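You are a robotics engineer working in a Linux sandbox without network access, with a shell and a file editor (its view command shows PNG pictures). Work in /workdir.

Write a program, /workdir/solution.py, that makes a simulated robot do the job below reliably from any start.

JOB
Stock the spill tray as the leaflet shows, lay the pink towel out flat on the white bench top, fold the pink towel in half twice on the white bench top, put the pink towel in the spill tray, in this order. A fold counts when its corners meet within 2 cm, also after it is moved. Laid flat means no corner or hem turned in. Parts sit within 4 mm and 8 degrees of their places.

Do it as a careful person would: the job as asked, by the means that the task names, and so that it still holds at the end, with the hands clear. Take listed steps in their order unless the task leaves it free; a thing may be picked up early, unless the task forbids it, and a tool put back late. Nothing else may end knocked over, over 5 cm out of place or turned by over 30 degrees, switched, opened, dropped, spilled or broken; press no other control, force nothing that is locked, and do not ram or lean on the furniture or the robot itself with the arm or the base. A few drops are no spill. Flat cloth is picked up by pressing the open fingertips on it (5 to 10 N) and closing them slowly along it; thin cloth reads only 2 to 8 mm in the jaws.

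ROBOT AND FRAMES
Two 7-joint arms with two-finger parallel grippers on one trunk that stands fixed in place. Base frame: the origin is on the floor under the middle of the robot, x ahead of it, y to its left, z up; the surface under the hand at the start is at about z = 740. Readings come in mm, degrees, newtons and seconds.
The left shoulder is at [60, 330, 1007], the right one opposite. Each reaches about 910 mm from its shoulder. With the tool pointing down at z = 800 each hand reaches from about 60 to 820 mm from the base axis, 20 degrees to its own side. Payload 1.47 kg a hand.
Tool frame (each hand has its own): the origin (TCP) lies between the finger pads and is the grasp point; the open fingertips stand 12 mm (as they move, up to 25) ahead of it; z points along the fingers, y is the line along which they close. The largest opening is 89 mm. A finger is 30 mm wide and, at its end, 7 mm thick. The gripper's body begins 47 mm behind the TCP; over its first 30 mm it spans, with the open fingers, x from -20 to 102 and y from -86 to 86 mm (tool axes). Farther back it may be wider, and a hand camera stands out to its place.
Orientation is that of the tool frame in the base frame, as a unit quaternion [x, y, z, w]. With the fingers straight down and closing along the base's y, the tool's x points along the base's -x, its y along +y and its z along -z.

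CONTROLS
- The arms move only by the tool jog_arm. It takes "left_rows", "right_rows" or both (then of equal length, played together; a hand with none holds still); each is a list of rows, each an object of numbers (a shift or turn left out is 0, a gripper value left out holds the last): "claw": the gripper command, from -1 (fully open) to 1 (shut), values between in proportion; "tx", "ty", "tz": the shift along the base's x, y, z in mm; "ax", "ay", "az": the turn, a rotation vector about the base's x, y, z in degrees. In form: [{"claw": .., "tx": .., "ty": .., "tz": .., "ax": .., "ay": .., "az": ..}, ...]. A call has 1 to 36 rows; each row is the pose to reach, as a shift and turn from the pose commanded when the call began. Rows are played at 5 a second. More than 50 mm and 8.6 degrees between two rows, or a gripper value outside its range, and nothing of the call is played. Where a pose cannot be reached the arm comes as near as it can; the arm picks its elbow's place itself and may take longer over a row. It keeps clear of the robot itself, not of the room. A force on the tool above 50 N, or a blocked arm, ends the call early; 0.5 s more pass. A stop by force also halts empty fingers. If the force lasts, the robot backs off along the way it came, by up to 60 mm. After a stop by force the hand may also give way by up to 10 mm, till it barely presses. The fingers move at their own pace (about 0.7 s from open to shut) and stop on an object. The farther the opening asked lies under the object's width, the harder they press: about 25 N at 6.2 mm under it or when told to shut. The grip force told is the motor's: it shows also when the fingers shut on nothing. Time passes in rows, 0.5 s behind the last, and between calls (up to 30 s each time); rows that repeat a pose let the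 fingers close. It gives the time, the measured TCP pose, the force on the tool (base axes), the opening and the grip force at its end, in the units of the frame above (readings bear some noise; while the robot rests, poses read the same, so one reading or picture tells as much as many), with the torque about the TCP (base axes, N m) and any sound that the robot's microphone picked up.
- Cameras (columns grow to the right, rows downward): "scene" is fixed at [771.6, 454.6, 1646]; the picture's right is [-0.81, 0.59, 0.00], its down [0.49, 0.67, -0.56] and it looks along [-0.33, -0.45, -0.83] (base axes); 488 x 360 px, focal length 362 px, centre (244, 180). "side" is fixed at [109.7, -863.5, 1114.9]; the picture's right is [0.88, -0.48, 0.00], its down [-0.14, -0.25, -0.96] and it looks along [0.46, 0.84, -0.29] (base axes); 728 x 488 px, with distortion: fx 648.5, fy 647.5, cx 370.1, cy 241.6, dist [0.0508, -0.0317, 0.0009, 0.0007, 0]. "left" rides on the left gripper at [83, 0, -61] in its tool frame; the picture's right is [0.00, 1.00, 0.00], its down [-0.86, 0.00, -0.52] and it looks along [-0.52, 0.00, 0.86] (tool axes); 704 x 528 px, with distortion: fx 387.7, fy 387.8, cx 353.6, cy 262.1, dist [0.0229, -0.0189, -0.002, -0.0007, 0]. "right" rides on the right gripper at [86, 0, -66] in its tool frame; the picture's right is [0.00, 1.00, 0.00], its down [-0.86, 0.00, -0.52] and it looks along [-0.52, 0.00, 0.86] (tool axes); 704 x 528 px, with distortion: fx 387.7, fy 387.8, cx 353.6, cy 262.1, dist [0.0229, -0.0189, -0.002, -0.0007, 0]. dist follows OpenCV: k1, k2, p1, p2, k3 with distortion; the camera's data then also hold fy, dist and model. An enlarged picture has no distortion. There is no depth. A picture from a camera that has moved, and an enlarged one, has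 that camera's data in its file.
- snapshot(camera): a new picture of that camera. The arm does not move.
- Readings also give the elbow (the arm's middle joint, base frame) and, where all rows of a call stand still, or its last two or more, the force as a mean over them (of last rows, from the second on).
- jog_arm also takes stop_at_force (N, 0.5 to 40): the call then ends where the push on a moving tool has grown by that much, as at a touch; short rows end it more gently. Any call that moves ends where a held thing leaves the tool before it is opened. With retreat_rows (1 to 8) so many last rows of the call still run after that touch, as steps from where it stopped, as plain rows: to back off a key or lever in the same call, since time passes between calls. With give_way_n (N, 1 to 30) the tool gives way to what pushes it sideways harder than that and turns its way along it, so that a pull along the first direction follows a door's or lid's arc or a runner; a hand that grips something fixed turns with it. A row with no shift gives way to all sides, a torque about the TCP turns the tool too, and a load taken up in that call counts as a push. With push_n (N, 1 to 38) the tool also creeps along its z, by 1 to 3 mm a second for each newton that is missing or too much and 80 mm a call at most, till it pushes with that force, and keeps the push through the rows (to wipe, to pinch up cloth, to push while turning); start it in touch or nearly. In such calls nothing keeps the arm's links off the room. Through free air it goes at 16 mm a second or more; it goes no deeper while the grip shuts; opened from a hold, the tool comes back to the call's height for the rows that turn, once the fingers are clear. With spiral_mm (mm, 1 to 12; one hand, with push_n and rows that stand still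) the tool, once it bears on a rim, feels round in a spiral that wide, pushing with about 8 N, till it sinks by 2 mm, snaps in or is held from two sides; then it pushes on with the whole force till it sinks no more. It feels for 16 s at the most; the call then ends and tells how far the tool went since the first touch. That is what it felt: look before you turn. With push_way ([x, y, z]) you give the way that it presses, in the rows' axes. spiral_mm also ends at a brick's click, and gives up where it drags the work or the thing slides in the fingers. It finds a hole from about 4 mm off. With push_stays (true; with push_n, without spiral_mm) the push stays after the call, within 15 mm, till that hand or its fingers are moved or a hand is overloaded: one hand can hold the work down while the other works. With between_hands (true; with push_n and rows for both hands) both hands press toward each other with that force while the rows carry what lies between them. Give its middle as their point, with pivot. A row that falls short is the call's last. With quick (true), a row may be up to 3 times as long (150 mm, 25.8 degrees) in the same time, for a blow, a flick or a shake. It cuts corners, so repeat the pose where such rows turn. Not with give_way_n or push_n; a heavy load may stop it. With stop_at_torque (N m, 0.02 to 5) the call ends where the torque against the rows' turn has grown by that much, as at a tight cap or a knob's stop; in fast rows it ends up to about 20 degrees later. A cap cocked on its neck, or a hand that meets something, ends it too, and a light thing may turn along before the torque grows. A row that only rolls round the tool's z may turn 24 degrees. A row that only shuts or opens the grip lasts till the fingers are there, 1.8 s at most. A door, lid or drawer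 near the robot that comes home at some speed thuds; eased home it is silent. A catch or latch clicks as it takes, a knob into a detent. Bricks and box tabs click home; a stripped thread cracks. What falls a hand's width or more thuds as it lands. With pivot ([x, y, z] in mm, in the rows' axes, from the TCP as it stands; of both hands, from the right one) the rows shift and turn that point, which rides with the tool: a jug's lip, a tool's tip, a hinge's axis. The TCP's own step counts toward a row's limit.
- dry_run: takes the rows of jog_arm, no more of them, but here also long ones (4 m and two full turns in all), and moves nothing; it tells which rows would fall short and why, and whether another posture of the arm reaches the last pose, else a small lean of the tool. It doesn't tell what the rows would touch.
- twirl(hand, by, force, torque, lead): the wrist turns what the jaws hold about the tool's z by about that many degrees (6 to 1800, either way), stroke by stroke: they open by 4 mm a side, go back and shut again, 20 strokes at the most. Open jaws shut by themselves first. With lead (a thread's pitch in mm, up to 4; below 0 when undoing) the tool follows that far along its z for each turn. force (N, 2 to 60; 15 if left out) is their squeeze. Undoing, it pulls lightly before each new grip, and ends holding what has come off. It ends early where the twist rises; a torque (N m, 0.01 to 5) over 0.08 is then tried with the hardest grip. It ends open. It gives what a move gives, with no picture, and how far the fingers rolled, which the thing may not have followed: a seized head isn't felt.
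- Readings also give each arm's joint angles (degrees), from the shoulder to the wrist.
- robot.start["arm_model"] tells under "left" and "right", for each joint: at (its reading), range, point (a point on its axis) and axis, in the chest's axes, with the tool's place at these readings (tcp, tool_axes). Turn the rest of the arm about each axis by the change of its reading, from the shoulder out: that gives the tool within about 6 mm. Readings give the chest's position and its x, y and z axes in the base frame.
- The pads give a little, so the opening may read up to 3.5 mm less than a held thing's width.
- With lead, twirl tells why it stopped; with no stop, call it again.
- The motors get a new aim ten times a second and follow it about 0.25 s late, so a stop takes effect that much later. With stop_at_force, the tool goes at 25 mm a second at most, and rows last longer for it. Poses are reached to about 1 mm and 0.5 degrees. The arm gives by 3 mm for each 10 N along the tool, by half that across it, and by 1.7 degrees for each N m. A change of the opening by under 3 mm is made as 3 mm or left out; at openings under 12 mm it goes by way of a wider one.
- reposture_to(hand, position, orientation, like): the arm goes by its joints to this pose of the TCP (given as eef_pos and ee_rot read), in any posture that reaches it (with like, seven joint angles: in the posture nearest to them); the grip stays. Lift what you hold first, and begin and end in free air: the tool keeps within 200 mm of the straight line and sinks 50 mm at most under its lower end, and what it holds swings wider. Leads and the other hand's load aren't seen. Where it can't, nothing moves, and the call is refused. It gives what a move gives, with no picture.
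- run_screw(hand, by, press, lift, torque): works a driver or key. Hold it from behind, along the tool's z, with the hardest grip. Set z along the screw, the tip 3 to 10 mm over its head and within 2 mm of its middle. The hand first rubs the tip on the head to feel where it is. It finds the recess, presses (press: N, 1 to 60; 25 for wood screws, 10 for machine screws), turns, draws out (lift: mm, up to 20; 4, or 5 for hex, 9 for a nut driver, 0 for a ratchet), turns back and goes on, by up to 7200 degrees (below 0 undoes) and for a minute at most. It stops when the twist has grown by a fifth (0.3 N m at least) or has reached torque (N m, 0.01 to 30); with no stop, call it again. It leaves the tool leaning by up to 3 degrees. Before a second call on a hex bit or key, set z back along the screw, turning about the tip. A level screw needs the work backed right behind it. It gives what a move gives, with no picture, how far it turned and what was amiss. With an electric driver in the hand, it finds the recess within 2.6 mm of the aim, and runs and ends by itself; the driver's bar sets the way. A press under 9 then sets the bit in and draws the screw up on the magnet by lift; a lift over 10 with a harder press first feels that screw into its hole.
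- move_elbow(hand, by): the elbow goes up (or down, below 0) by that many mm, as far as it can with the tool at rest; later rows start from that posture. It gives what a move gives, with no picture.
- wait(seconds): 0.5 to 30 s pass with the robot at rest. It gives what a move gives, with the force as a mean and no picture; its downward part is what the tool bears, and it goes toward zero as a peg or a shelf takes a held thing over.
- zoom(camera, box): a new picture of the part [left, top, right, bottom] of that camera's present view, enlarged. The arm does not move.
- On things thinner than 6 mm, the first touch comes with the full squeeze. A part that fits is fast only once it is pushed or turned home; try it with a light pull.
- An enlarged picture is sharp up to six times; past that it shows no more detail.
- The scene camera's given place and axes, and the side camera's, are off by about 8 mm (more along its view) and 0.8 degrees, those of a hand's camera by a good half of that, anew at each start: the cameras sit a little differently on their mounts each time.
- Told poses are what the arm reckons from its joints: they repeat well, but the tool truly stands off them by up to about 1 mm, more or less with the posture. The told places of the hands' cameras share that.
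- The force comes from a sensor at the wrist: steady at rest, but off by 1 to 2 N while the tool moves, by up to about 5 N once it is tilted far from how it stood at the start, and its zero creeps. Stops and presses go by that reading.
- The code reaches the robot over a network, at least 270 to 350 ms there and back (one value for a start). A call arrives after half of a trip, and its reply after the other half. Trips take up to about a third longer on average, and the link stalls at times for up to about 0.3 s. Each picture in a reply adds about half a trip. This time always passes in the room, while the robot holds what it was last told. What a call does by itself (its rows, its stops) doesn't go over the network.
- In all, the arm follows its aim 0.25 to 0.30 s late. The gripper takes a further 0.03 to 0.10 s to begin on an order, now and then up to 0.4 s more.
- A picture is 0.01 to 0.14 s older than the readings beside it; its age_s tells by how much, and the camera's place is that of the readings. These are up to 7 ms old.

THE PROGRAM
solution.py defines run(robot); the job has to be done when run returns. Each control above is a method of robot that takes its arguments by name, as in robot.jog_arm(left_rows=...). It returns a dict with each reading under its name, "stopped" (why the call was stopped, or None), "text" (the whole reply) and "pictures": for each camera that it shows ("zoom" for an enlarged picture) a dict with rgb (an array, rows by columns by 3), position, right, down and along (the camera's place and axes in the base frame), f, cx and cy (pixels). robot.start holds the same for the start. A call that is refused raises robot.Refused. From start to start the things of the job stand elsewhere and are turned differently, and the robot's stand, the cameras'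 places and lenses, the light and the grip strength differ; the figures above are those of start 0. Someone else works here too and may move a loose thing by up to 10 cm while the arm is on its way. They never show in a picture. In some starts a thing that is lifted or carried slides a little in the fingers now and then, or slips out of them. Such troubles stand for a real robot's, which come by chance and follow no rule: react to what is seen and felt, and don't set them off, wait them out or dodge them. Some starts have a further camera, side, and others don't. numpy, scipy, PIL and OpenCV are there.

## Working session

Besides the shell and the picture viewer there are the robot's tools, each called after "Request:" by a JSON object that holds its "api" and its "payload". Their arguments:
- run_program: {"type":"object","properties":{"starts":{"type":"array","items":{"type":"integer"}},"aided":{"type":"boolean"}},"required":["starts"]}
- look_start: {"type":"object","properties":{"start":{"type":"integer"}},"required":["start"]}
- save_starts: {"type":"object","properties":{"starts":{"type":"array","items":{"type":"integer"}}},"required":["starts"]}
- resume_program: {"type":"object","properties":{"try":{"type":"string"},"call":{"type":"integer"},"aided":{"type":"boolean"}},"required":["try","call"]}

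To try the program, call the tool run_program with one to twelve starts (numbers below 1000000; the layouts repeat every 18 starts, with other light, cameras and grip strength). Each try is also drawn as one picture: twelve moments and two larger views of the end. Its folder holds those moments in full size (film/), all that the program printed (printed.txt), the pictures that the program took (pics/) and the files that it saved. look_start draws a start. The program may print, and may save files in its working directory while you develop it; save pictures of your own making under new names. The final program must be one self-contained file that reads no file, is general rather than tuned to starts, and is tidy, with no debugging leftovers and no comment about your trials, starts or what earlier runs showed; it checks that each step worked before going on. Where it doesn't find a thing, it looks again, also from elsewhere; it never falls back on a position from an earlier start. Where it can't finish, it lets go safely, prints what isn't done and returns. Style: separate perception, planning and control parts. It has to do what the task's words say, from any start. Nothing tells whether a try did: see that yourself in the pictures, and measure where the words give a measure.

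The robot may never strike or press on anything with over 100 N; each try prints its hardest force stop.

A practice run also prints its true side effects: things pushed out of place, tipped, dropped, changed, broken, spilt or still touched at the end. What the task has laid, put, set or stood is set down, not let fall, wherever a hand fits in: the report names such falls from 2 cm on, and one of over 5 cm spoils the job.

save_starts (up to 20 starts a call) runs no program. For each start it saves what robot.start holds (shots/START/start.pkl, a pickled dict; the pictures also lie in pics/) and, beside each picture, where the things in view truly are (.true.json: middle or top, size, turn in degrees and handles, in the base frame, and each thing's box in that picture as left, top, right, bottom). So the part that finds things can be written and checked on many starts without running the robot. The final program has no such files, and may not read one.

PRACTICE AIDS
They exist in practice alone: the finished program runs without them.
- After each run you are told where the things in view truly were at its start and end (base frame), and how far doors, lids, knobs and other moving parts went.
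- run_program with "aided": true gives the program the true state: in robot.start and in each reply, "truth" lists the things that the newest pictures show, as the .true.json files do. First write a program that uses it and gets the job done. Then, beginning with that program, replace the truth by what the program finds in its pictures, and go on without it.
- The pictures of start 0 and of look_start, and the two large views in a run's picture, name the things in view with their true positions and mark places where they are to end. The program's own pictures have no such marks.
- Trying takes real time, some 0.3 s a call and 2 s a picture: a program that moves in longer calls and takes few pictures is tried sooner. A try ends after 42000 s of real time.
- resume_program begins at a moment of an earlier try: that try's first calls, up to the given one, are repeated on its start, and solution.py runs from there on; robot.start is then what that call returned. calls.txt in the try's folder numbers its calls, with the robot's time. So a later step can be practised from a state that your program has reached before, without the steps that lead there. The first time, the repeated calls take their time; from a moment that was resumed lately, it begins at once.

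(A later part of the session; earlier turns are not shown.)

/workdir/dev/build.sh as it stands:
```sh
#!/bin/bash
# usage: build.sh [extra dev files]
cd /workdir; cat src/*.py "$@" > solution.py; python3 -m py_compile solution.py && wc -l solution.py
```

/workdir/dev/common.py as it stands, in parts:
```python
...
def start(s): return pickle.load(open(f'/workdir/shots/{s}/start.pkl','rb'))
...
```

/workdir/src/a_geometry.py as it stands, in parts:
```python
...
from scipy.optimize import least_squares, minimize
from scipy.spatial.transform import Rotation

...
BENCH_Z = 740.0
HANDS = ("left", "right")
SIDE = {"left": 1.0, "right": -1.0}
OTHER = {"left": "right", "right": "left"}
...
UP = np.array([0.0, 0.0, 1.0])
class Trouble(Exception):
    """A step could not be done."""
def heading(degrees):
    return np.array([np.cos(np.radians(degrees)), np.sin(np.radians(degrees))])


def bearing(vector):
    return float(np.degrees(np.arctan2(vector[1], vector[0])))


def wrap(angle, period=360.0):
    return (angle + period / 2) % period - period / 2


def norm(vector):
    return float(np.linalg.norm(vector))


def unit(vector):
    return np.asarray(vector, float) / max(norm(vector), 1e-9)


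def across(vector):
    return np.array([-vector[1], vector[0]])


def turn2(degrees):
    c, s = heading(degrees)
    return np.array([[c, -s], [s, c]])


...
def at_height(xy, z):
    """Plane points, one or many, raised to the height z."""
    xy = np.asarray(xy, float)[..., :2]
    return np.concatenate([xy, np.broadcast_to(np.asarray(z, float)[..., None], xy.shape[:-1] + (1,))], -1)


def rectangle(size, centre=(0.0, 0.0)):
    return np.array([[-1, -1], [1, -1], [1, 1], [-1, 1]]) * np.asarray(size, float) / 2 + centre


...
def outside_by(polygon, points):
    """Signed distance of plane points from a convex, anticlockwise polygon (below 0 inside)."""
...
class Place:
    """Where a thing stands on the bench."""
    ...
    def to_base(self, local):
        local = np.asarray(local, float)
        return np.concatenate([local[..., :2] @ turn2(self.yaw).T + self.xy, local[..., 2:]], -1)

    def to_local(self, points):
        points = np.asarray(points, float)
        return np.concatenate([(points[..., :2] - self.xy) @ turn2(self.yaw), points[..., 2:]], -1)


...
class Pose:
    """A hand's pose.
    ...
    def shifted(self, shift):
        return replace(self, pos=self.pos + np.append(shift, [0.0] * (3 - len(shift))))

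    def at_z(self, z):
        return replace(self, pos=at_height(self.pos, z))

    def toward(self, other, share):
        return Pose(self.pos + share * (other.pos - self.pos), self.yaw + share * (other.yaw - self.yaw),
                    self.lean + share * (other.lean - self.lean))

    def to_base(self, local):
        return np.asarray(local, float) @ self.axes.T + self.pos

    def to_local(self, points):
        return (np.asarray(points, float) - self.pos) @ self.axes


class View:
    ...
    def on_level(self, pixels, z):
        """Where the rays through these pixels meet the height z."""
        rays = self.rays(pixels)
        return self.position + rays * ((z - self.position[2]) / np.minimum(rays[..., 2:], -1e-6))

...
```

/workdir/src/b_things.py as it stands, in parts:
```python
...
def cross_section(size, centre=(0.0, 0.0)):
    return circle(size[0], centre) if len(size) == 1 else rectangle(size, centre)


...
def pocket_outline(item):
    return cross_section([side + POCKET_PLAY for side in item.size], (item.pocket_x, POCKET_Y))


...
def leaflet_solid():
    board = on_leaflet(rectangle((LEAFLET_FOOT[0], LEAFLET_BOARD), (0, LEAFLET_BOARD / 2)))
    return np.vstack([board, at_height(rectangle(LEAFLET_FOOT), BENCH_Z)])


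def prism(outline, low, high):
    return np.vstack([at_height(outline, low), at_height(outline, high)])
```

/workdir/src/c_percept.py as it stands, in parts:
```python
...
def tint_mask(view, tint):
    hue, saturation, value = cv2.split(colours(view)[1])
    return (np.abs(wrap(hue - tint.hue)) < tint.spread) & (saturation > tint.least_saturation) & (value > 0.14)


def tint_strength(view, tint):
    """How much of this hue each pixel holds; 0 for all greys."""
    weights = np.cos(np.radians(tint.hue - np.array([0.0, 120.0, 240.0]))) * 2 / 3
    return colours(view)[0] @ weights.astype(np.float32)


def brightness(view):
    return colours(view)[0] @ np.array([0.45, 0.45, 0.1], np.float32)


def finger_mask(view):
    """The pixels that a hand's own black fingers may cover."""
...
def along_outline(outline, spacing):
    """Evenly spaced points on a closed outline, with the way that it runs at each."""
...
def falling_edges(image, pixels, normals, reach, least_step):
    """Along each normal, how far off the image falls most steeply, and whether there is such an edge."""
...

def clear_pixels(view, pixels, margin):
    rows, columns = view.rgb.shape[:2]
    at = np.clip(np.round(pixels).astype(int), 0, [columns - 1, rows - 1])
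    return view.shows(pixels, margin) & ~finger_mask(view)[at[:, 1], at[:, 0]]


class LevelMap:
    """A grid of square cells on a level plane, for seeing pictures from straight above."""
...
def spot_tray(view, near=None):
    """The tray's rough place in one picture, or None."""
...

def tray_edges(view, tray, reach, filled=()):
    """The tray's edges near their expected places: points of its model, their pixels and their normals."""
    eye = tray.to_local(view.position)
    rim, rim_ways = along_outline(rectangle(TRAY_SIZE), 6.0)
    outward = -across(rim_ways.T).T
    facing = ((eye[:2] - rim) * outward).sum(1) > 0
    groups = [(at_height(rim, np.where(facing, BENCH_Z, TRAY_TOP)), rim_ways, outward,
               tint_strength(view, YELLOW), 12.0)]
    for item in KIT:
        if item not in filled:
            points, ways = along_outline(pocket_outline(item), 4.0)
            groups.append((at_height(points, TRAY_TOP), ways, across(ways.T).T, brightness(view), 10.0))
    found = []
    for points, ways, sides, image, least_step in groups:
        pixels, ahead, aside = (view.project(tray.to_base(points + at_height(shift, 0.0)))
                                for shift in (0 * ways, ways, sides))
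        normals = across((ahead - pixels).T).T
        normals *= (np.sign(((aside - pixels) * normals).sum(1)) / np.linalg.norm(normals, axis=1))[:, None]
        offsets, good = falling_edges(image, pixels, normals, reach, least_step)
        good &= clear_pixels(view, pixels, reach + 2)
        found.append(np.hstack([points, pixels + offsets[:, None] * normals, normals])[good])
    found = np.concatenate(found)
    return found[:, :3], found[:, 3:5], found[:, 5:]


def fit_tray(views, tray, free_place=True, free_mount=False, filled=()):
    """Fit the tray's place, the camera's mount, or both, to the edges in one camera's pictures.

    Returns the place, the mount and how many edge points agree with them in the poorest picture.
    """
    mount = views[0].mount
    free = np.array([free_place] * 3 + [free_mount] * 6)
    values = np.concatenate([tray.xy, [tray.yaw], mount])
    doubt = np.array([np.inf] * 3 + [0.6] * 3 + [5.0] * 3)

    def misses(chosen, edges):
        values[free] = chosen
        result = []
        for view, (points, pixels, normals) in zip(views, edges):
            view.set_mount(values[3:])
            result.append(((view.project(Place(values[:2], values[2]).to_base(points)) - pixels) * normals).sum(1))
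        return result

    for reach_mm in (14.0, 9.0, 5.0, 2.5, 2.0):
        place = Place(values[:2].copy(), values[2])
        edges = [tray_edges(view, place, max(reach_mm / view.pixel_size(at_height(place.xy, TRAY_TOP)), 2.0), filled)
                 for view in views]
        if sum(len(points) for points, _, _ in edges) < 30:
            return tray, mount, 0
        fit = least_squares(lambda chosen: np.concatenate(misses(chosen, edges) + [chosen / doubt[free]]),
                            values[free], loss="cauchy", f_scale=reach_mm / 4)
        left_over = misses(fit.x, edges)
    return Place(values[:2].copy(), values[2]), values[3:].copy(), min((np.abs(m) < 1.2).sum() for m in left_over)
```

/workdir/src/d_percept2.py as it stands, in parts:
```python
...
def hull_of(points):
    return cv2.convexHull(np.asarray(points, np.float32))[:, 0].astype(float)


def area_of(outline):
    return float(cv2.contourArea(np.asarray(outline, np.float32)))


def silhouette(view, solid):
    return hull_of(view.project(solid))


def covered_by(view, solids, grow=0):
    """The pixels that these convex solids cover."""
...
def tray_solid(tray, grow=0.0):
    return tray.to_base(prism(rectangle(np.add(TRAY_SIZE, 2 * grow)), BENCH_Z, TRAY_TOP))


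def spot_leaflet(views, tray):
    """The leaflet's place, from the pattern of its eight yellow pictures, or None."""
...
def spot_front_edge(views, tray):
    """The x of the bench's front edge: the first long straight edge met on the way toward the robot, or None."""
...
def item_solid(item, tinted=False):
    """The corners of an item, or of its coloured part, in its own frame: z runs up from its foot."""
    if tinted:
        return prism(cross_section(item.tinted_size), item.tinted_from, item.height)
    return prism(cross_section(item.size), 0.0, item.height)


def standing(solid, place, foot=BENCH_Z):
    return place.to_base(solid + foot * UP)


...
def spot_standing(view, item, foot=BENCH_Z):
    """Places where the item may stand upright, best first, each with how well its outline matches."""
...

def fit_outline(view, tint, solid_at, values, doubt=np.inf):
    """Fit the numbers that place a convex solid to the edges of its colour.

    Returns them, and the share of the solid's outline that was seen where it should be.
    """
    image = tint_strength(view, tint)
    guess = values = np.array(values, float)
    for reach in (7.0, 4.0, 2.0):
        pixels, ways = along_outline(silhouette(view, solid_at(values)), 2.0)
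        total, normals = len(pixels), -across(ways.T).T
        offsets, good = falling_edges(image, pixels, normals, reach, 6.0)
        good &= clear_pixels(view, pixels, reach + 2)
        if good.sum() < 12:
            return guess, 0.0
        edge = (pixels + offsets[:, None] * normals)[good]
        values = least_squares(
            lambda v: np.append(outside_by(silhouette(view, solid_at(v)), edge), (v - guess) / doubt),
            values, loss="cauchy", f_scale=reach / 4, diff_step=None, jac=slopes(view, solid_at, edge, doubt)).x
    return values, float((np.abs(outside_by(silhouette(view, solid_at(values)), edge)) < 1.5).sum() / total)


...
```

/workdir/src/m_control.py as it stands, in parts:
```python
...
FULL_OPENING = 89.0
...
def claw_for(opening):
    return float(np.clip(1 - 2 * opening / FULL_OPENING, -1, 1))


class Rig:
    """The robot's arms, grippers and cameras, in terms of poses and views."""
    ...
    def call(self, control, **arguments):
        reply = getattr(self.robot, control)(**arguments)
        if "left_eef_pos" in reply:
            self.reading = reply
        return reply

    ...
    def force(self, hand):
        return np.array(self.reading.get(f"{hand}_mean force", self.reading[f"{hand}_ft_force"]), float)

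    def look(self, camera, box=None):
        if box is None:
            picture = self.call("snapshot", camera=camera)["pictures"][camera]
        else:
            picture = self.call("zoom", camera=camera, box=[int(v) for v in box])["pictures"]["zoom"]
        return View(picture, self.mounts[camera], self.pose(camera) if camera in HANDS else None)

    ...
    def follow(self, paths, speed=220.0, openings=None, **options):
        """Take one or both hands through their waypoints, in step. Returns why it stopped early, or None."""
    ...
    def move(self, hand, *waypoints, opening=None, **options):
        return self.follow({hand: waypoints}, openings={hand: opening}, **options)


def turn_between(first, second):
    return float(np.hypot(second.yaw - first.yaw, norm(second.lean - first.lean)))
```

View /workdir/view/a.png

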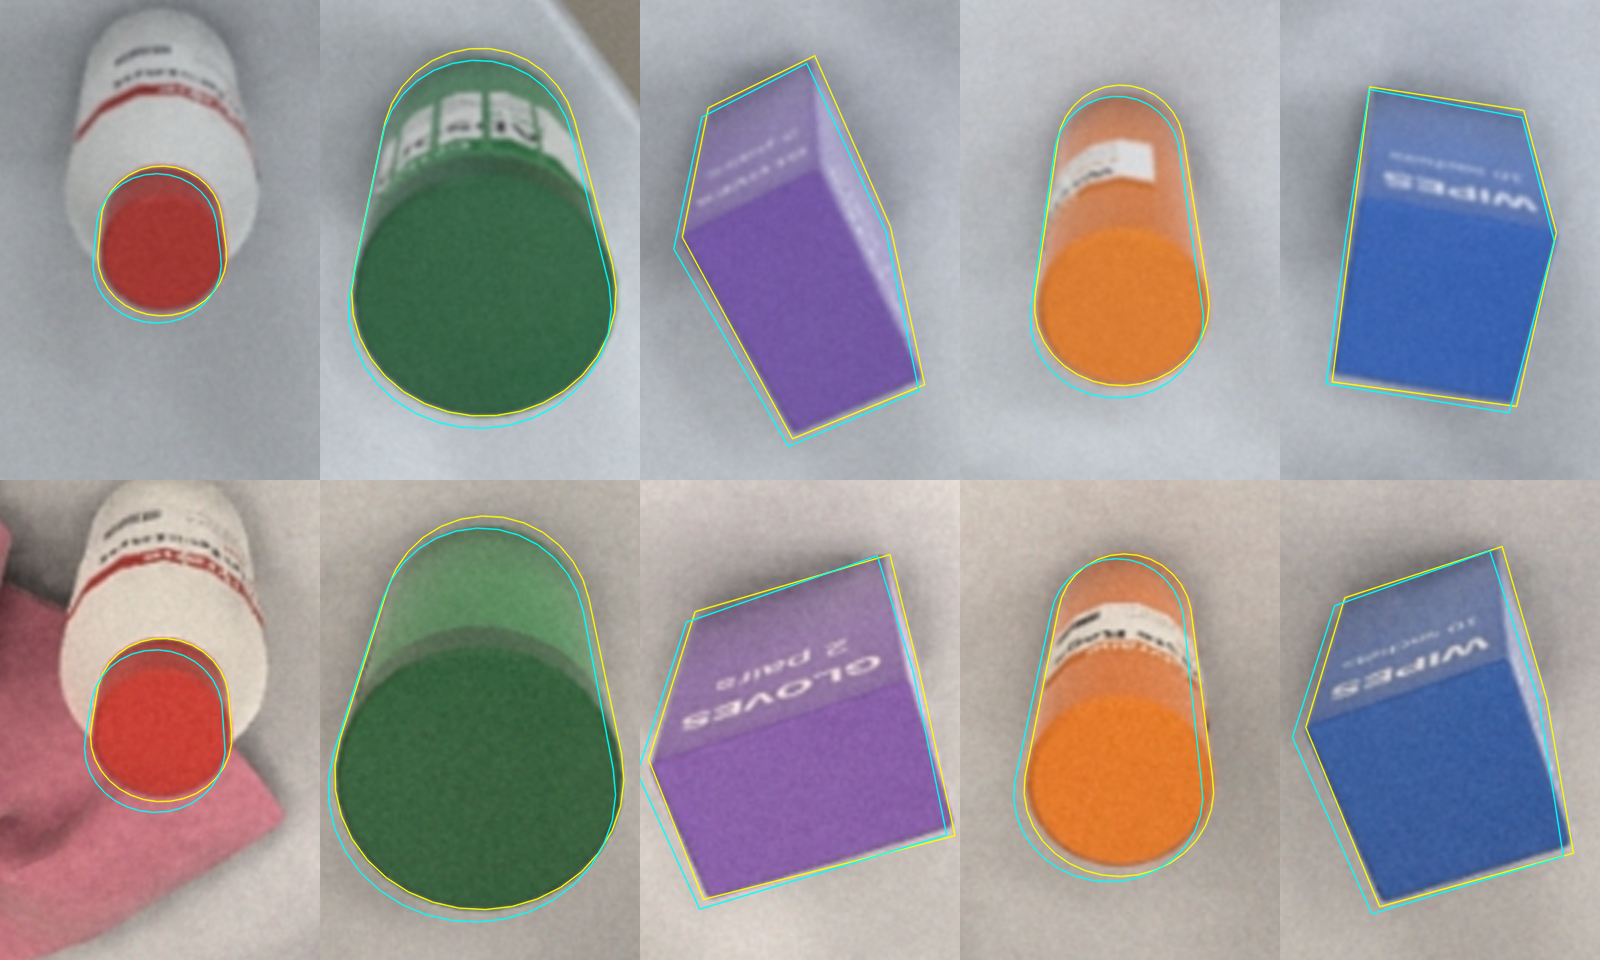

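```bash
cd /workdir; python3 - <<'E'
s=open('src/d_percept2.py').read()
i=s.index('def fit_outline')
s=s[:i]+'''def fit_outline(view, tint, solid_at, guess, doubt):
    """Fit the numbers that place a convex solid to the edges of its colour.

    Returns them, and the share of the solid's outline that was seen where it should be.
    """
    image = tint_strength(view, tint)
    guess = values = np.array(guess, float)
    steps = 0.1 * np.eye(len(guess))

    def misses(numbers):
        return np.append(outside_by(silhouette(view, solid_at(numbers)), edge), (numbers - guess) / doubt)

    def slopes(numbers):
        return np.array([(misses(numbers + step) - misses(numbers - step)) / 0.2 for step in steps]).T

    for reach in (9.0, 6.0, 4.0, 2.5):
        pixels, ways = along_outline(silhouette(view, solid_at(values)), 2.0)
        normals = -across(ways.T).T
        offsets, good = falling_edges(image, pixels, normals, reach, 5.0)
        good &= clear_pixels(view, pixels, reach + 2)
        if good.sum() < 12:
            return guess, 0.0
        edge = (pixels + offsets[:, None] * normals)[good]
        values = least_squares(misses, values, slopes, loss="cauchy", f_scale=reach / 4, max_nfev=15).x
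    return values, float((np.abs(misses(values)[:len(edge)]) < 1.5).sum() / len(pixels))


def fit_top(view, item, place, foot=BENCH_Z):
    """An upright item's exact place, from the edge of its top face; and the share of that edge seen."""
    def face(numbers):
        outline = cross_section(np.add(item.tinted_size, numbers[3]))
        return Place(numbers[:2], numbers[2]).to_base(at_height(outline, foot + item.height))

    values, share = fit_outline(view, item.tint, face, [*place.xy, place.yaw, 0.0],
                                np.array([50.0, 50.0, 0.01 if item.is_round else 50.0, 1.0]))
    return Place(values[:2], values[2]), share if abs(values[3]) < 3.0 else 0.0


def spot_towel_outline(view):
    """The convex outline of the towel on the bench, if the picture shows all of it; else None."""
    contours = cv2.findContours(towel_mask(view).astype(np.uint8), cv2.RETR_EXTERNAL, cv2.CHAIN_APPROX_NONE)[0]
    if not contours:
        return None
    pixels = max(contours, key=cv2.contourArea)[:, 0].astype(float)
    outline = hull_of(view.on_level(pixels, BENCH_Z + 10)[:, :2])
    return outline if clear_pixels(view, pixels, 2).mean() > 0.97 and area_of(outline) > 100 ** 2 else None


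def towel_mask(view):
    mask = tint_mask(view, PINK).astype(np.uint8)
    return cv2.morphologyEx(cv2.morphologyEx(mask, cv2.MORPH_OPEN, np.ones((2, 2))), cv2.MORPH_CLOSE,
                            np.ones((3, 3))) > 0

'''
open('src/d_percept2.py','w').write(s)
s=open('src/c_percept.py').read()
s=s.replace("def tray_edges(view, tray, reach, filled=()):","def tray_edges(view, tray, reach, hiding):")
s=s.replace("""    for item in KIT:
        if item not in filled:
            points, ways = along_outline(pocket_outline(item), 4.0)
            groups.append((at_height(points, TRAY_TOP), ways, across(ways.T).T, brightness(view), 10.0))
    found = []
""","""    points, ways = map(np.concatenate, zip(*(along_outline(pocket_outline(item), 4.0) for item in KIT)))
    groups.append((at_height(points, TRAY_TOP), ways, across(ways.T).T, brightness(view), 10.0))
    hidden = covered_by(view, hiding, int(reach) + 2)
    found = []
""")
s=s.replace("good &= clear_pixels(view, pixels, reach + 2)\n        found","good &= clear_pixels(view, pixels, reach + 2, hidden)\n        found")
s=s.replace("""def clear_pixels(view, pixels, margin):
""","""def clear_pixels(view, pixels, margin, hidden=False):
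""").replace("~finger_mask(view)[at[:, 1], at[:, 0]]","~(finger_mask(view) | hidden)[at[:, 1], at[:, 0]]")
s=s.replace("free_mount=False, filled=()):","free_mount=False, hiding=()):").replace("2.0), filled)","2.0), hiding)")
open('src/c_percept.py','w').write(s)
s=open('src/a_geometry.py').read()
s=s.replace("from scipy.spatial.transform","from scipy.spatial import ConvexHull\nfrom scipy.spatial.transform")
open('src/a_geometry.py','w').write(s)
E
cat > src/h_plan.py <<'E'

# ======================================================================================
# Planning: what is where, reach and clearance
# ======================================================================================

SHOULDER = {hand: np.array([60.0, 330.0 * SIDE[hand], 1007.0]) for hand in HANDS}
ARM_SPAN = (200.0, 634.0)
WRIST_BEHIND_TCP, WRIST_OFFSET = 247.0, 76.0
CAMERA_IN_TOOL = np.array([85.0, 0.0, -63.0])
HIGH_Z = 1100.0


@dataclass
class World:
    """What is known of the things on the bench."""
    tray: Place = None
    leaflet: Place = None
    front_x: float = None
    towel: np.ndarray = None
    loose: dict = field(default_factory=dict)
    stocked: list = field(default_factory=list)

    def pocket(self, item):
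        return Place(self.tray.to_base([item.pocket_x, POCKET_Y]), self.tray.yaw)

    def stocked_solids(self):
        return [standing(item_solid(item), self.pocket(item), TRAY_FLOOR) for item in self.stocked]

    def solids(self, but=(), towel=True, tray=True):
        found = [standing(item_solid(item), place) for item, place in self.loose.items() if item not in but]
        found += self.stocked_solids() + [self.leaflet.to_base(leaflet_solid())]
        if tray:
            found.append(tray_solid(self.tray))
        if towel and self.towel is not None:
            found.append(prism(self.towel, BENCH_Z, BENCH_Z + 55))
        return found

    def could_stand_at(self, xy):
        return (xy[0] > self.front_x and min(norm(xy - SHOULDER[hand][:2]) for hand in HANDS) < 880
                and outside_by(rectangle(LEAFLET_FOOT), self.leaflet.to_local(xy))[0] > -15)


class Obstacles:
    def __init__(self, solids):
        self.faces = [np.unique(ConvexHull(solid).equations.round(4), axis=0) for solid in solids]

    def gap(self, points):
        """The least distance from these points to any obstacle, or a little less."""
        points = np.reshape(points, (-1, 3))
        return min((float((points @ f[:, :3].T + f[:, 3]).max(1).min()) for f in self.faces), default=np.inf)


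def block(xs, ys, zs, spacing=15.0):
    axes = [np.linspace(low, high, int(np.ceil(abs(high - low) / spacing)) + 1) for low, high in (xs, ys, zs)]
    return np.stack(np.meshgrid(*axes), -1).reshape(-1, 3)


def hand_points(opening):
    """Points that fill a hand, in its tool frame."""
    half = opening / 2
    parts = [block((-20, 20), (-half - 42, half + 42), (-77, -47)), block((60, 104), (-24, 24), (-85, -47)),
             block((-65, 65), (-65, 65), (-300, -90), 33.0)]
    for side in (-1, 1):
        parts.append(block((-15, 15), (side * half, side * (half + 11)), (-20, fingertip_lead(opening))))
        parts.append(block((-15, 15), (side * half, side * (half + 26)), (-47, -25)))
    return np.vstack(parts)


def fingertip_lead(opening):
    """How far the fingertips stand ahead of the TCP; they advance as the fingers close."""
    return float(np.interp(opening, [0, 20, 40, 60, 75, 89], [25, 24.7, 23, 19.8, 16.3, 12]))


def in_reach(hand, pose):
    fingers = pose.axes[:, 2]
    to_shoulder = SHOULDER[hand] - (pose.pos - WRIST_BEHIND_TCP * fingers)
    along = to_shoulder @ fingers
    span = np.hypot(along, norm(to_shoulder - along * fingers) - WRIST_OFFSET)
    return ARM_SPAN[0] < span < ARM_SPAN[1]


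def middle_yaw(hand, xy):
    """The yaw at which the wrist has the most play."""
    return bearing(np.asarray(xy)[:2] - SHOULDER[hand][:2]) + SIDE[hand] * 172.0


def wound(hand, xy, yaw):
    """This yaw as the wrist would count it at that place."""
    return middle_yaw(hand, xy) + wrap(yaw - middle_yaw(hand, xy))


def can_take(hand, pose):
    return in_reach(hand, pose) and abs(pose.yaw - middle_yaw(hand, pose.pos)) < 152.0


def route(hand, start, goal, obstacles, load=None, opening=89.0, margin=18.0):
    """Waypoints from one pose to another: up, across at the lowest clear height, and down."""
    points = hand_points(opening) if load is None else np.vstack([hand_points(opening), load])
    shares = np.linspace(0, 1, int(max(norm(goal.pos - start.pos) / 15, abs(goal.yaw - start.yaw) / 8)) + 2)
    for z in np.arange(min(start.pos[2], goal.pos[2]), HIGH_Z + 60, 10.0):
        first, last = (pose.at_z(max(z, pose.pos[2])) for pose in (start, goal))
        if obstacles.gap([first.toward(last, share).to_base(points) for share in shares]) > margin:
            break
    return [drawn_in(hand, first), drawn_in(hand, last), goal]


def drawn_in(hand, pose):
    """The pose, moved level toward the shoulder until the arm reaches it."""
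    way = unit((SHOULDER[hand] - pose.pos)[:2])
    for shift in np.arange(0.0, 400.0, 5.0):
        if in_reach(hand, pose.shifted(shift * way)):
            return pose.shifted(shift * way)
    return pose


def viewing(hand, point, height, yaw, aside=0.0, slant=17.0):
    """A pose whose camera is that high over the point and has it in the clear part of its picture."""
    forward = heading(yaw)
    eye = np.asarray(point)[:2] - height * np.tan(np.radians(slant)) * forward + aside * across(forward)
    pos = at_height(eye + CAMERA_IN_TOOL[0] * forward, point[2] + height + CAMERA_IN_TOOL[2])
    return drawn_in(hand, Pose(pos, wound(hand, pos, yaw)))


def aiming(hand, pos, point, twist=0.0, slant=17.0):
    """A pose at pos that leans toward a far point, to have it in the clear part of its picture."""
    way = np.asarray(point) - pos
    lean = max(np.degrees(np.arctan2(norm(way[:2]) + 60.0, 60.0 - way[2])) - slant, 0.0)
    return drawn_in(hand, Pose(np.array(pos, float), wound(hand, pos, bearing(way) + twist), lean * unit(way[:2])))


# ======================================================================================
# Planning: moving the items
# ======================================================================================

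LOOK_BACK = 115.0


@dataclass(frozen=True)
class Grasp:
    hand: str
    pose: Pose
    width: float
    cost: float

    @property
    def opening(self):
        return min(self.width + 34.0, 89.0)

    def backed_off(self, distance):
        return self.pose.shifted(-distance * self.pose.axes[:, 2])


def grasps(world, hand, item, place, leans, for_pocket=False):
    """Ways for a hand to take an upright item, best first."""
    hard = Obstacles(world.solids(but=[item], towel=False))
    soft = Obstacles(world.solids(but=[item]))
    if item.is_round:
        sides = [(yaw, item.size[0]) for yaw in np.arange(0.0, 360.0, 15.0)]
    else:
        sides = [(place.yaw + 90 * k, item.size[(k + 1) % 2]) for k in range(4)]
        sides = [side for side in sides if not for_pocket or side[1] == item.size[1]]
    found = []
    for (yaw, width), lean in itertools.product(sides, leans):
        pose = Pose(at_height(place.xy, BENCH_Z + item.grip_height + abs(lean) / 6), wound(hand, place.xy, yaw),
                    lean * heading(yaw))
        grasp = Grasp(hand, pose, width, 0.0)
        if not all(can_take(hand, p) for p in (pose, pose.shifted(60 * UP), grasp.backed_off(LOOK_BACK))):
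            continue
        swept = np.array([grasp.backed_off(d).to_base(hand_points(grasp.opening)) for d in (0, 30, 70, LOOK_BACK)])
        gap = hard.gap(swept)
        if gap > 4:
            cost = (abs(lean) + 2 * max(25 - gap, 0) + max(10 - soft.gap(swept), 0) + 10 * (lean < 0)
                    + abs(pose.yaw - middle_yaw(hand, place.xy)) / 40)
            found.append(replace(grasp, cost=cost))
    return sorted(found, key=lambda grasp: grasp.cost)


def pocket_pose(world, item):
    """The right hand's pose with the item seated: fingers across the rack, camera where it has most room."""
    pocket = world.pocket(item)
    obstacles = Obstacles(world.solids(but=[item], towel=False, tray=False))
    options = []
    for turn in (180.0, 0.0):
        pose = Pose(at_height(pocket.xy, TRAY_FLOOR + item.grip_height), wound("right", pocket.xy, pocket.yaw + turn))
        if can_take("right", pose):
            options.append((obstacles.gap(pose.to_base(hand_points(item.size[-1] + 16))), pose))
    if not options:
        raise Trouble(f"the pocket of the {item.name} is out of reach")
    return max(options, key=lambda option: min(option[0], 7.0))[1]


def relay_poses(world, item, grasp):
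    """Poses at which the held item stands free on the bench within the right hand's reach, best first."""
    others = [hull_of(solid[:, :2]) for solid in world.solids(but=[item])]
    spots = LevelMap((world.front_x + 70, -420), (720, 330), 20.0).points.reshape(-1, 2)
    room = np.min([outside_by(outline, spots) for outline in others], 0) - item.radius
    way = np.linalg.norm(spots - grasp.pose.pos[:2], axis=1)
    obstacles = Obstacles(world.solids(but=[item], towel=False))
    points = hand_points(grasp.opening)
    for index in np.argsort(way / 12 - np.minimum(room, 75)):
        xy = spots[index]
        if room[index] < 15 or not in_reach("right", Pose(at_height(xy + 12 * unit(xy), 940.0), 0.0)):
            continue
        for turn in (0, -30, 30, -60, 60, -90, 90):
            pose = Pose(at_height(xy, grasp.pose.pos[2]), grasp.pose.yaw + turn, turn2(turn) @ grasp.pose.lean)
            if (can_take(grasp.hand, pose) and in_reach(grasp.hand, pose.shifted(100 * UP))
                    and obstacles.gap([pose.shifted(z * UP).to_base(points) for z in (0, 50, 100)]) > 12):
                yield pose
                break

E
cat >> src/m_control.py <<'E'

E
python3 - <<'E'
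s=open('/workdir/src/m_control.py').read()
s=s.replace('''        return self.follow({hand: waypoints}, openings={hand: opening}, **options)
''','''        return self.follow({hand: waypoints}, openings={hand: opening}, **options)

    def settle(self, hand, pose, tolerance=0.4):
        """Go the last little way to a pose."""
        for _ in range(2):
            if norm(self.pose(hand).pos - pose.pos) > tolerance:
                self.move(hand, pose, pose)

    def is_at(self, hand, pose):
        now = self.pose(hand)
        return norm(now.pos - pose.pos) < 6 and turn_between(now, pose) < 4

    def grip(self, openings):
        self.call("jog_arm", **{f"{hand}_rows": [{"claw": claw_for(opening)}] * 2 for hand, opening in openings.items()})

    def reposture(self, hand, pose):
        """Go by the joints, into the posture with the elbow up and the forearm untwisted."""
        outward = bearing(pose.pos - SHOULDER[hand])
        like = [-SIDE[hand] * outward, -15.0, 0.0, 110.0, 0.0, 85.0, SIDE[hand] * (pose.yaw - outward) - 180.0]
        try:
            self.call("reposture_to", hand=hand, position=[float(v) for v in pose.pos], like=[float(v) for v in like],
                      orientation=[float(v) for v in Rotation.from_matrix(pose.axes).as_quat()])
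        except self.robot.Refused:
            self.move(hand, pose)
''')
open('/workdir/src/m_control.py','w').write(s.rstrip()+'\n\n')
E
cat > src/p_bench.py <<'E'

# ======================================================================================
# The job: getting about and looking round
# ======================================================================================

def parking(hand):
    return Pose(np.array([340.0, 480.0 * SIDE[hand], HIGH_Z]), 200.0 * SIDE[hand])


class Worker:
    """Joins the rig and what is known of the bench."""

    def __init__(self, robot):
        self.rig = Rig(robot)
        self.world = World()

    def go(self, hand, goal, load=None, opening=None, but=(), **options):
        """Take a hand to a pose, clear of all that is known. Returns why it stopped early, or None."""
        if SIDE[hand] * goal.pos[1] < 200 + SIDE[hand] * self.rig.pose(OTHER[hand]).pos[1] + 150:
            self.park(OTHER[hand])
        waypoints = route(hand, self.rig.pose(hand), goal, Obstacles(self.world.solids(but)), load,
                          max(opening or 0.0, self.rig.opening(hand)))
        stopped = self.rig.move(hand, *waypoints, opening=opening, **options)
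        if not stopped and load is None and not self.rig.is_at(hand, goal):
            self.rise(hand)
            self.rig.reposture(hand, drawn_in(hand, goal.at_z(HIGH_Z)))
            stopped = self.rig.move(hand, waypoints[-2], goal)
        return stopped

    def rise(self, hand):
        pose = self.rig.pose(hand)
        if pose.pos[2] < HIGH_Z - 10:
            self.rig.move(hand, drawn_in(hand, pose.at_z(min(pose.pos[2] + 100, HIGH_Z))),
                          drawn_in(hand, pose.at_z(HIGH_Z)))

    def park(self, hand):
        if not self.rig.is_at(hand, parking(hand)):
            self.rise(hand)
            self.rig.reposture(hand, parking(hand))

    def look_from_above(self, hand, pose):
        self.rise(hand)
        self.rig.move(hand, pose, opening=FULL_OPENING)
        return self.rig.look(hand)

    def find_tray(self):
        """The tray's rough place, from the fixed cameras or else from above."""
        for camera in self.rig.mounts:
            tray = None if camera in HANDS else spot_tray(self.rig.look(camera))
            if tray is not None:
                return tray
        for y in (-300.0, 0.0, -560.0):
            tray = spot_tray(self.look_from_above("right", viewing("right", [480.0, y, BENCH_Z], 450, -180.0)))
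            if tray is not None:
                return tray
        raise Trouble("the tray was not found")

    def calibrate_right(self):
        """See the tray from all round with the right hand, which gives its place and the camera's mount."""
        for _ in range(3):
            tray = self.find_tray()
            middle = at_height(tray.xy, TRAY_TOP)
            views = [self.look_from_above("right", viewing("right", middle, height,
                                                           middle_yaw("right", middle) + turn, aside, slant))
                     for turn, height, aside, slant in ((-125, 420, 110, 20), (-45, 350, -90, 18),
                                                        (45, 430, -120, 24), (125, 350, 90, 18))]
            places = [place for place in (spot_tray(view, tray) for view in views) if place is not None]
            if len(places) < 3:
                continue
            rough = Place(np.median([p.xy for p in places], 0),
                          tray.yaw + np.median([wrap(p.yaw - tray.yaw) for p in places]))
            tray, mount, agreeing = fit_tray(views, rough, free_mount=True)
            if agreeing > 120:
                self.world.tray, self.rig.mounts["right"] = tray, mount
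                return views
        raise Trouble("the tray could not be measured")

    def calibrate_left(self):
        """The left camera's mount, from the tray's known place."""
        middle = at_height(self.world.tray.xy, TRAY_TOP)
        views = [self.look_from_above("left", aiming("left", middle + shift, middle, twist, slant))
                 for shift, twist, slant in (([-30, 260, 330], 22, 20), ([-90, 170, 290], -22, 20))]
        rough = spot_tray(views[-1], self.world.tray)
        if rough is not None and norm(rough.xy - self.world.tray.xy) < 22:
            _, mount, agreeing = fit_tray(views, self.world.tray, free_place=False, free_mount=True)
            if agreeing > 100:
                self.rig.mounts["left"] = mount
                return views
        return None

    def survey(self):
        """Calibrate the hand cameras and find everything on the bench."""
        for hand in HANDS:
            self.park(hand)
        for _ in range(3):
            views = self.calibrate_right()
            self.park("right")
            more = self.calibrate_left()
            if more:
                break
            self.park("left")
        else:
            raise Trouble("the left camera could not be calibrated")
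        views += more + self.sweep("left") + [self.rig.look("scene")]
        self.world.leaflet = spot_leaflet(views, self.world.tray)
        self.world.front_x = spot_front_edge(views[:-1], self.world.tray)
        if self.world.leaflet is None or self.world.front_x is None:
            raise Trouble("the leaflet or the bench's edge was not found")
        self.note_things(views)

    def sweep(self, hand):
        """Pictures of a hand's half of the bench."""
        views = []
        for y in (170.0, 460.0):
            pos = np.array([540.0, SIDE[hand] * y, 1130.0])
            views.append(self.look_from_above(hand, drawn_in(hand, Pose(pos, SIDE[hand] * 270.0))))
        return views

    def note_things(self, views):
        """Take the towel and each loose item to be where most of these pictures agree that it is."""
        world = self.world
        outlines = [outline for outline in map(spot_towel_outline, views) if outline is not None]
        if outlines:
            world.towel = outlines[0]
        for item in KIT:
            if item in world.stocked:
                continue
            votes = [(score ** 3 * (1.0 if view.hand_pose else 0.5), index, place) for index, view in enumerate(views)
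                     for score, place in spot_standing(view, item)[:3] if score > 0.55 and world.could_stand_at(place.xy)]
            support = [weight + sum({i: w for w, i, p in reversed(votes) if norm(p.xy - place.xy) < 40}.values())
                       for weight, _, place in votes]
            if votes:
                world.loose[item] = votes[int(np.argmax(support))][2]

E
cat > src/q_stock.py <<'E'

# ======================================================================================
# The job: stocking the tray
# ======================================================================================

class Stocker:
    def __init__(self, worker):
        self.worker, self.rig, self.world = worker, worker.rig, worker.world

    def stock(self, item):
        for _ in range(8):
            if item not in self.world.loose:
                self.search(item)
            grasp = self.choose_grasp(item, "right", (0,), True)
            if grasp is not None:
                grasp = self.take(item, grasp, (0,), True)
                if grasp is not None and self.seat(item, grasp):
                    return
                continue
            leans = (0, 10, -10, 18, -18, 26, -26, 34, 42)
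            options = [g for g in (self.choose_grasp(item, hand, leans) for hand in HANDS) if g is not None]
            if not options:
                raise Trouble(f"no hand can take the {item.name}")
            grasp = self.take(item, min(options, key=lambda g: g.cost), leans)
            if grasp is not None:
                self.relay(item, grasp)
        raise Trouble(f"the {item.name} is not in its pocket")

    def choose_grasp(self, item, hand, leans, for_pocket=False):
        return next(iter(grasps(self.world, hand, item, self.world.loose[item], leans, for_pocket)), None)

    def search(self, item):
        for hand in HANDS:
            self.worker.park(OTHER[hand])
            self.worker.note_things(self.worker.sweep(hand) + [self.rig.look("scene")])
            if item in self.world.loose:
                return
        raise Trouble(f"the {item.name} was not found")

    def measure(self, hand, item):
        """Look at an item from where the hand is and note its place; forget it if it is not seen."""
        view = self.rig.look(hand)
        for score, rough in spot_standing(view, item)[:3]:
            if score > 0.6 and self.world.could_stand_at(rough.xy):
                place, share = fit_top(view, item, rough)
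                if share > 0.5:
                    self.world.loose[item] = place
                    return place
        del self.world.loose[item]
        return None

    def take(self, item, grasp, leans, for_pocket=False):
        """Look, close in and grip. Returns the grasp as made, or None if the item was not where expected."""
        hand, expected = grasp.hand, self.world.loose[item]
        self.worker.go(hand, grasp.backed_off(LOOK_BACK), opening=FULL_OPENING)
        place = self.measure(hand, item)
        if place is None or norm(place.xy - expected.xy) > 20:
            return None
        options = grasps(self.world, hand, item, place, leans, for_pocket)
        options = [option for option in options if turn_between(option.pose, grasp.pose) < 25]
        if not options:
            return None
        grasp = min(options, key=lambda option: turn_between(option.pose, grasp.pose))
        over = item.height - item.grip_height + 36.0
        self.rig.move(hand, grasp.backed_off(LOOK_BACK), grasp.backed_off(over))
        again = self.measure(hand, item)
        if again is None or norm(again.xy - place.xy) > 6:
            self.rig.move(hand, grasp.backed_off(LOOK_BACK))
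            return None
        stopped = self.rig.move(hand, grasp.pose, opening=grasp.opening, stop_at_force=7)
        if not stopped:
            self.rig.settle(hand, grasp.pose)
            self.rig.grip({hand: grasp.width + 6})
            self.rig.grip({hand: grasp.width - 7})
            if abs(self.rig.opening(hand) - grasp.width + 1) < 3.5:
                return replace(grasp, pose=self.rig.pose(hand))
        self.rig.grip({hand: grasp.opening})
        self.rig.move(hand, grasp.backed_off(LOOK_BACK))
        return None

    def held_solid(self, item, grasp):
        return grasp.pose.to_local(standing(item_solid(item), self.world.loose[item]))

    def relay(self, item, grasp):
        """Stand the held item where the right hand can take it from straight above."""
        hand, before = grasp.hand, self.world.loose[item]
        goal = next(relay_poses(self.world, item, grasp), grasp.pose)
        stopped = self.worker.go(hand, goal.shifted(22 * UP), self.held_solid(item, grasp), but=[item])
        print("relay", stopped, self.rig.opening(hand))
        self.rig.move(hand, goal.shifted(-6 * UP), stop_at_force=3, speed=20)
        self.rig.grip({hand: grasp.opening})
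        self.world.loose[item] = Place(goal.pos[:2], before.yaw + goal.yaw - grasp.pose.yaw)
        self.rig.move(hand, replace(grasp, pose=goal).backed_off(LOOK_BACK))

    def remeasure_tray(self, hiding):
        view = self.rig.look("right")
        tray, _, agreeing = fit_tray([view], self.world.tray, hiding=hiding)
        print("tray", tray, agreeing)
        if agreeing > 50:
            self.world.tray = tray

    def seat(self, item, grasp):
        load = self.held_solid(item, grasp)
        goal = pocket_pose(self.world, item)
        stopped = self.worker.go("right", goal.at_z(TRAY_FLOOR + 135 + item.grip_height), load, but=[item])
        print("carry", stopped, self.rig.opening("right"))
        self.remeasure_tray(self.world.stocked_solids() + [self.rig.pose("right").to_base(load)])
        goal = pocket_pose(self.world, item)
        self.rig.move("right", goal.at_z(self.rig.pose("right").pos[2]), goal.shifted(50 * UP))
        self.rig.settle("right", goal.shifted(50 * UP))
        self.remeasure_tray(self.world.stocked_solids() + [self.rig.pose("right").to_base(load)])
        stopped = self.rig.move("right", goal.shifted(-5 * UP), stop_at_force=5, speed=25)
        print("insert", stopped, self.rig.pose("right").pos - goal.pos, self.rig.force("right"))
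        if self.rig.pose("right").pos[2] - goal.pos[2] > 12:
            reply = self.rig.call("jog_arm", right_rows=[{}] * 5, push_n=8, spiral_mm=5)
            print(reply["text"])
        self.rig.grip({"right": grasp.width + 16})
        del self.world.loose[item]
        self.world.stocked.append(item)
        self.rig.move("right", goal.at_z(940.0))
        self.rig.look("right")
        return True

E
cat > dev/x_spy.py <<'E'

import pickle, time, traceback
np.set_printoptions(suppress=True, linewidth=200, precision=1)
class Spy:
    """Development wrapper: keeps the truth and the pictures."""
    def __init__(self, robot):
        self._r=robot; self.start=robot.start; self.Refused=robot.Refused; self.T={}; self.n=0; self.data=[]; self.reading=robot.start; self.rig=None
        self._note(robot.start)
    def _note(self,r):
        for t in r.get('truth',[]):
            if 'centre' in t: self.T[t['name']]=t
    def __getattr__(self,name):
        def f(**k):
            r=getattr(self._r,name)(**k); self.n+=1; self._note(r)
            if 'left_eef_pos' in r: self.reading=r
            if r.get('stopped'): print('  [%d] stopped: %s'%(self.n,r['stopped'][:150]))
            for c,p in r.get('pictures',{}).items():
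                cam=k.get('camera',c)
                self.data.append(dict(tag=str(self.n),cam=cam,pic=p,truth=r.get('truth',[]),mount=None if self.rig is None else self.rig.mounts[cam].copy(),reading={a:b for a,b in self.reading.items() if a not in('pictures','truth','text')}))
            return r
        return f
    def dump(self): pickle.dump(self.data,open('data.pkl','wb'))
    def err(self,name,place,period=360):
        t=self.T.get(name)
        return None if t is None or place is None else '%s %.1f z%d tilt%d'%((place.xy-t['centre'][:2]).round(1),wrap(place.yaw-t['yaw'],period),t['foot_top_z'][0],t['tilt'])
E
cat > dev/x_stock.py <<'E'
def run(robot):
    spy=Spy(robot); w=Worker(spy); spy.rig=w.rig; st=Stocker(w)
    m0=st.measure
    def measure(hand,item):
        p=m0(hand,item); print('  [%d] measure'%spy.n,hand,item.name,spy.err(item.name,p,90)); return p
    st.measure=measure
    try:
        w.survey()
        print('mounts',{h:w.rig.mounts[h].round(2).tolist() for h in HANDS},'tray',spy.err('spill tray',w.world.tray),'leaf',spy.err('leaflet',w.world.leaflet),w.world.front_x,w.rig.reading['time'])
        for it,p in w.world.loose.items(): print('  ',it.name,spy.err(it.name,p,90))
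        for it in KIT:
            st.stock(it); print('STOCKED',it.name,spy.err(it.name,w.world.pocket(it),90),w.rig.reading['time'],spy.n)
        for h in HANDS: w.park(h)
    except Exception: traceback.print_exc()
    spy.dump()
E
dev/build.sh dev/x_spy.py dev/x_stock.py
```

```text
1275 solution.py
```

Request:
{"api": "run_program", "payload": {"starts": [0,8], "aided": true}}

```text
start 0: the program ran to its end; ended at 230 s after 120 calls; force stops 0; side effects: none; picture: runs/004_start0/film.png
truly, at the start (base frame, mm): spill tray middle [490.0, -303.0, 756.0], turned -81.0 degrees; disinfectant bottle middle [702.0, 285.0, 796.0], turned -88.0 degrees; absorbent shaker middle [304.0, 374.0, 785.0], turned -3.0 degrees; glove pack middle [615.0, 338.0, 782.0], turned 157.0 degrees; waste bag roll middle [610.0, 0.0, 787.0], turned -9.0 degrees; wipe pack middle [514.0, 270.0, 777.0], turned 22.0 degrees; pink towel middle [468.0, 81.0, 760.0], its own corners [[483.0, 97.0, 743.0], [551.0, -11.0, 743.0], [387.0, -33.0, 743.0], [435.0, 246.0, 743.0]], 34% lying open; white bench top top [628.0, -30.0, 740.0], turned -90.0 degrees; spill tray top [456.0, -308.0, 744.0], turned -81.0 degrees; leaflet middle [799.0, -242.0, 873.0], turned -96.0 degrees
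truly, at the end (base frame, mm): spill tray middle [490.0, -303.0, 756.0], turned -81.0 degrees; disinfectant bottle middle [571.0, -192.0, 800.0], turned 117.0 degrees; absorbent shaker middle [304.0, 374.0, 785.0], turned -3.0 degrees; glove pack middle [615.0, 338.0, 782.0], turned 157.0 degrees; waste bag roll middle [610.0, 0.0, 787.0], turned -9.0 degrees; wipe pack middle [514.0, 270.0, 777.0], turned 22.0 degrees; pink towel middle [468.0, 81.0, 760.0], its own corners [[483.0, 97.0, 743.0], [551.0, -11.0, 743.0], [387.0, -33.0, 743.0], [435.0, 246.0, 743.0]], 34% lying open; white bench top top [628.0, -30.0, 740.0], turned -90.0 degrees; spill tray top [456.0, -308.0, 744.0], turned -81.0 degrees
mounts {'left': [-0.62, -0.17, 0.02, -3.07, 3.58, -18.71], 'right': [-0.01, 0.36, -0.23, 0.59, 3.51, -9.31]} tray [-0.   0.6] 0.2 z740 tilt0 leaf [-3.  0.] 0.0 z740 tilt0 268.0 47.0
   disinfectant bottle [-0.4  0.2] -2.0 z740 tilt0
   absorbent shaker [-1.6 -0.6] 3.0 z740 tilt0
   glove pack [-0.1 -0.5] 3.0 z740 tilt0
   waste bag roll [-0.  1.] 9.0 z740 tilt0
   wipe pack [-1.1 -0.8] -12.0 z740 tilt0
  [28] measure left disinfectant bottle [0.4 0.5] -2.0 z740 tilt0
  [30] measure left disinfectant bottle [0.5 0.5] -2.0 z740 tilt0
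relay None 38.7
  [37] stopped: stopped in row 8 (left hand): the force on the tool changed by as much as was asked; the commanded pose now lies on the row's line, as far along as th
  [43] measure right disinfectant bottle [-0.2  0.9] -2.0 z740 tilt0
  [45] measure right disinfectant bottle [-0.3  1.1] -2.0 z740 tilt0
carry None 38.7
tray Place(xy=array([ 489.6, -302.5]), yaw=np.float64(-80.79237195624918)) 142
tray Place(xy=array([ 490. , -302.9]), yaw=np.float64(-80.84311544127193)) 104
  [57] stopped: stopped in row 12 (right hand): the force on the tool changed by as much as was asked; the commanded pose now lies on the row's line, as far along as 
insert stopped in row 12 (right hand): the force on the tool changed by as much as was asked; the commanded pose now lies on the row's line, as far along as the tool got [ 0.2 -0.1 -0.2] [-0.1  0.  -0.3]
STOCKED disinfectant bottle [ 1.  -0.5] -17.8 z744 tilt0 119.1 60
  [62] measure left absorbent shaker None
  [72] measure left absorbent shaker None
  [80] measure left absorbent shaker None
  [88] measure left absorbent shaker None
  [96] measure left absorbent shaker None
  [104] measure left absorbent shaker None
  [112] measure left absorbent shaker None
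  [120] measure left absorbent shaker None
Traceback (most recent call last):
  File "solution.py", line 1272, in run
    st.stock(it); print('STOCKED',it.name,spy.err(it.name,w.world.pocket(it),90),w.rig.reading['time'],spy.n)
    ~~~~~~~~^^^^
  File "solution.py", line 1139, in stock
    raise Trouble(f"the {item.name} is not in its pocket")
<run_path>.Trouble: the absorbent shaker is not in its pocket

start 8: the program ran to its end; ended at 276 s after 149 calls; force stops 0; side effects: none; picture: runs/004_start8/film.png
truly, at the start (base frame, mm): spill tray middle [554.0, -505.0, 756.0], turned -27.0 degrees; disinfectant bottle middle [822.0, 118.0, 796.0], turned 69.0 degrees; absorbent shaker middle [655.0, 259.0, 785.0], turned 141.0 degrees; glove pack middle [398.0, 232.0, 782.0], turned 106.0 degrees; waste bag roll middle [607.0, 342.0, 787.0], turned 57.0 degrees; wipe pack middle [687.0, 168.0, 777.0], turned 147.0 degrees; pink towel middle [465.0, -22.0, 759.0], its own corners [[483.0, -9.0, 743.0], [546.0, -127.0, 743.0], [380.0, -135.0, 743.0], [472.0, 124.0, 743.0]], 36% lying open; white bench top top [678.0, -130.0, 740.0], turned -90.0 degrees; spill tray top [538.0, -536.0, 744.0], turned -27.0 degrees
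truly, at the end (base frame, mm): spill tray middle [554.0, -505.0, 756.0], turned -27.0 degrees; disinfectant bottle middle [513.0, -375.0, 800.0], turned -16.0 degrees; absorbent shaker middle [647.0, -19.0, 785.0], turned 139.0 degrees; glove pack middle [398.0, 232.0, 782.0], turned 106.0 degrees; waste bag roll middle [607.0, 342.0, 787.0], turned 57.0 degrees; wipe pack middle [687.0, 168.0, 777.0], turned 147.0 degrees; pink towel middle [465.0, -22.0, 759.0], its own corners [[483.0, -9.0, 743.0], [546.0, -127.0, 743.0], [380.0, -135.0, 743.0], [472.0, 124.0, 743.0]], 36% lying open; white bench top top [678.0, -130.0, 740.0], turned -90.0 degrees; spill tray top [538.0, -536.0, 744.0], turned -27.0 degrees; leaflet middle [870.0, -170.0, 873.0], turned -92.0 degrees
sure left disinfectant bottle [-0.6  0.6] 21.0 z740 tilt0
  [30] measure left disinfectant bottle [0.3 0.3] 21.0 z740 tilt0
relay None 38.9
  [36] stopped: stopped in row 7 (left hand): the force on the tool changed by as much as was asked; the commanded pose now lies on the row's line, as far along as th
  [42] measure right disinfectant bottle [0.5 0.1] -39.0 z740 tilt0
  [44] measure right disinfectant bottle [0.5 0.1] -39.0 z740 tilt0
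carry None 38.5
tray Place(xy=array([ 554.9, -505.2]), yaw=np.float64(-26.8951650771272)) 134
tray Place(xy=array([ 554.6, -505. ]), yaw=np.float64(-26.88030144180499)) 85
  [55] stopped: stopped in row 11 (right hand): the force on the tool changed by as much as was asked; the commanded pose now lies on the row's line, as far along as 
insert stopped in row 11 (right hand): the force on the tool changed by as much as was asked; the commanded pose now lies on the row's line, as far along as the tool got [-0.2 -1.1  4.5] [ 0.  -0.2  0.3]
STOCKED disinfectant bottle [0.6 1.2] -10.9 z744 tilt0 111.3 58
  [60] measure left absorbent shaker [ 0.3 -0.5] 39.0 z740 tilt0
  [62] measure left absorbent shaker [ 0.3 -0.1] 39.0 z740 tilt0
relay None 47.2
  [68] stopped: stopped in row 7 (left hand): the force on the tool changed by as much as was asked; the commanded pose now lies on the row's line, as far along as th
  [74] measure right absorbent shaker [-0.2 -0.1] 41.0 z740 tilt0
  [76] measure right absorbent shaker None
  [86] measure right absorbent shaker [-0.2 -0.2] 41.0 z740 tilt0
  [88] measure right absorbent shaker None
  [98] measure right absorbent shaker [-0.1 -0.2] 41.0 z740 tilt0
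  [100] measure right absorbent shaker None
  [110] measure right absorbent shaker [-0.2 -0.2] 41.0 z740 tilt0
  [112] measure right absorbent shaker None
  [122] measure right absorbent shaker [-0.2 -0.4] 41.0 z740 tilt0
  [124] measure right absorbent shaker None
  [134] measure right absorbent shaker [-0.3 -0.1] 41.0 z740 tilt0
  [136] measure right absorbent shaker None
  [146] measure right absorbent shaker [-0.2 -0.4] 41.0 z740 tilt0
  [148] measure right absorbent shaker None
Traceback (most recent call last):
  File "solution.py", line 1272, in run
    st.stock(it); print('STOCKED',it.name,spy.err(it.name,w.world.pocket(it),90),w.rig.reading['time'],spy.n)
    ~~~~~~~~^^^^
  File "solution.py", line 1139, in stock
    raise Trouble(f"the {item.name} is not in its pocket")
<run_path>.Trouble: the absorbent shaker is not in its pocket
```

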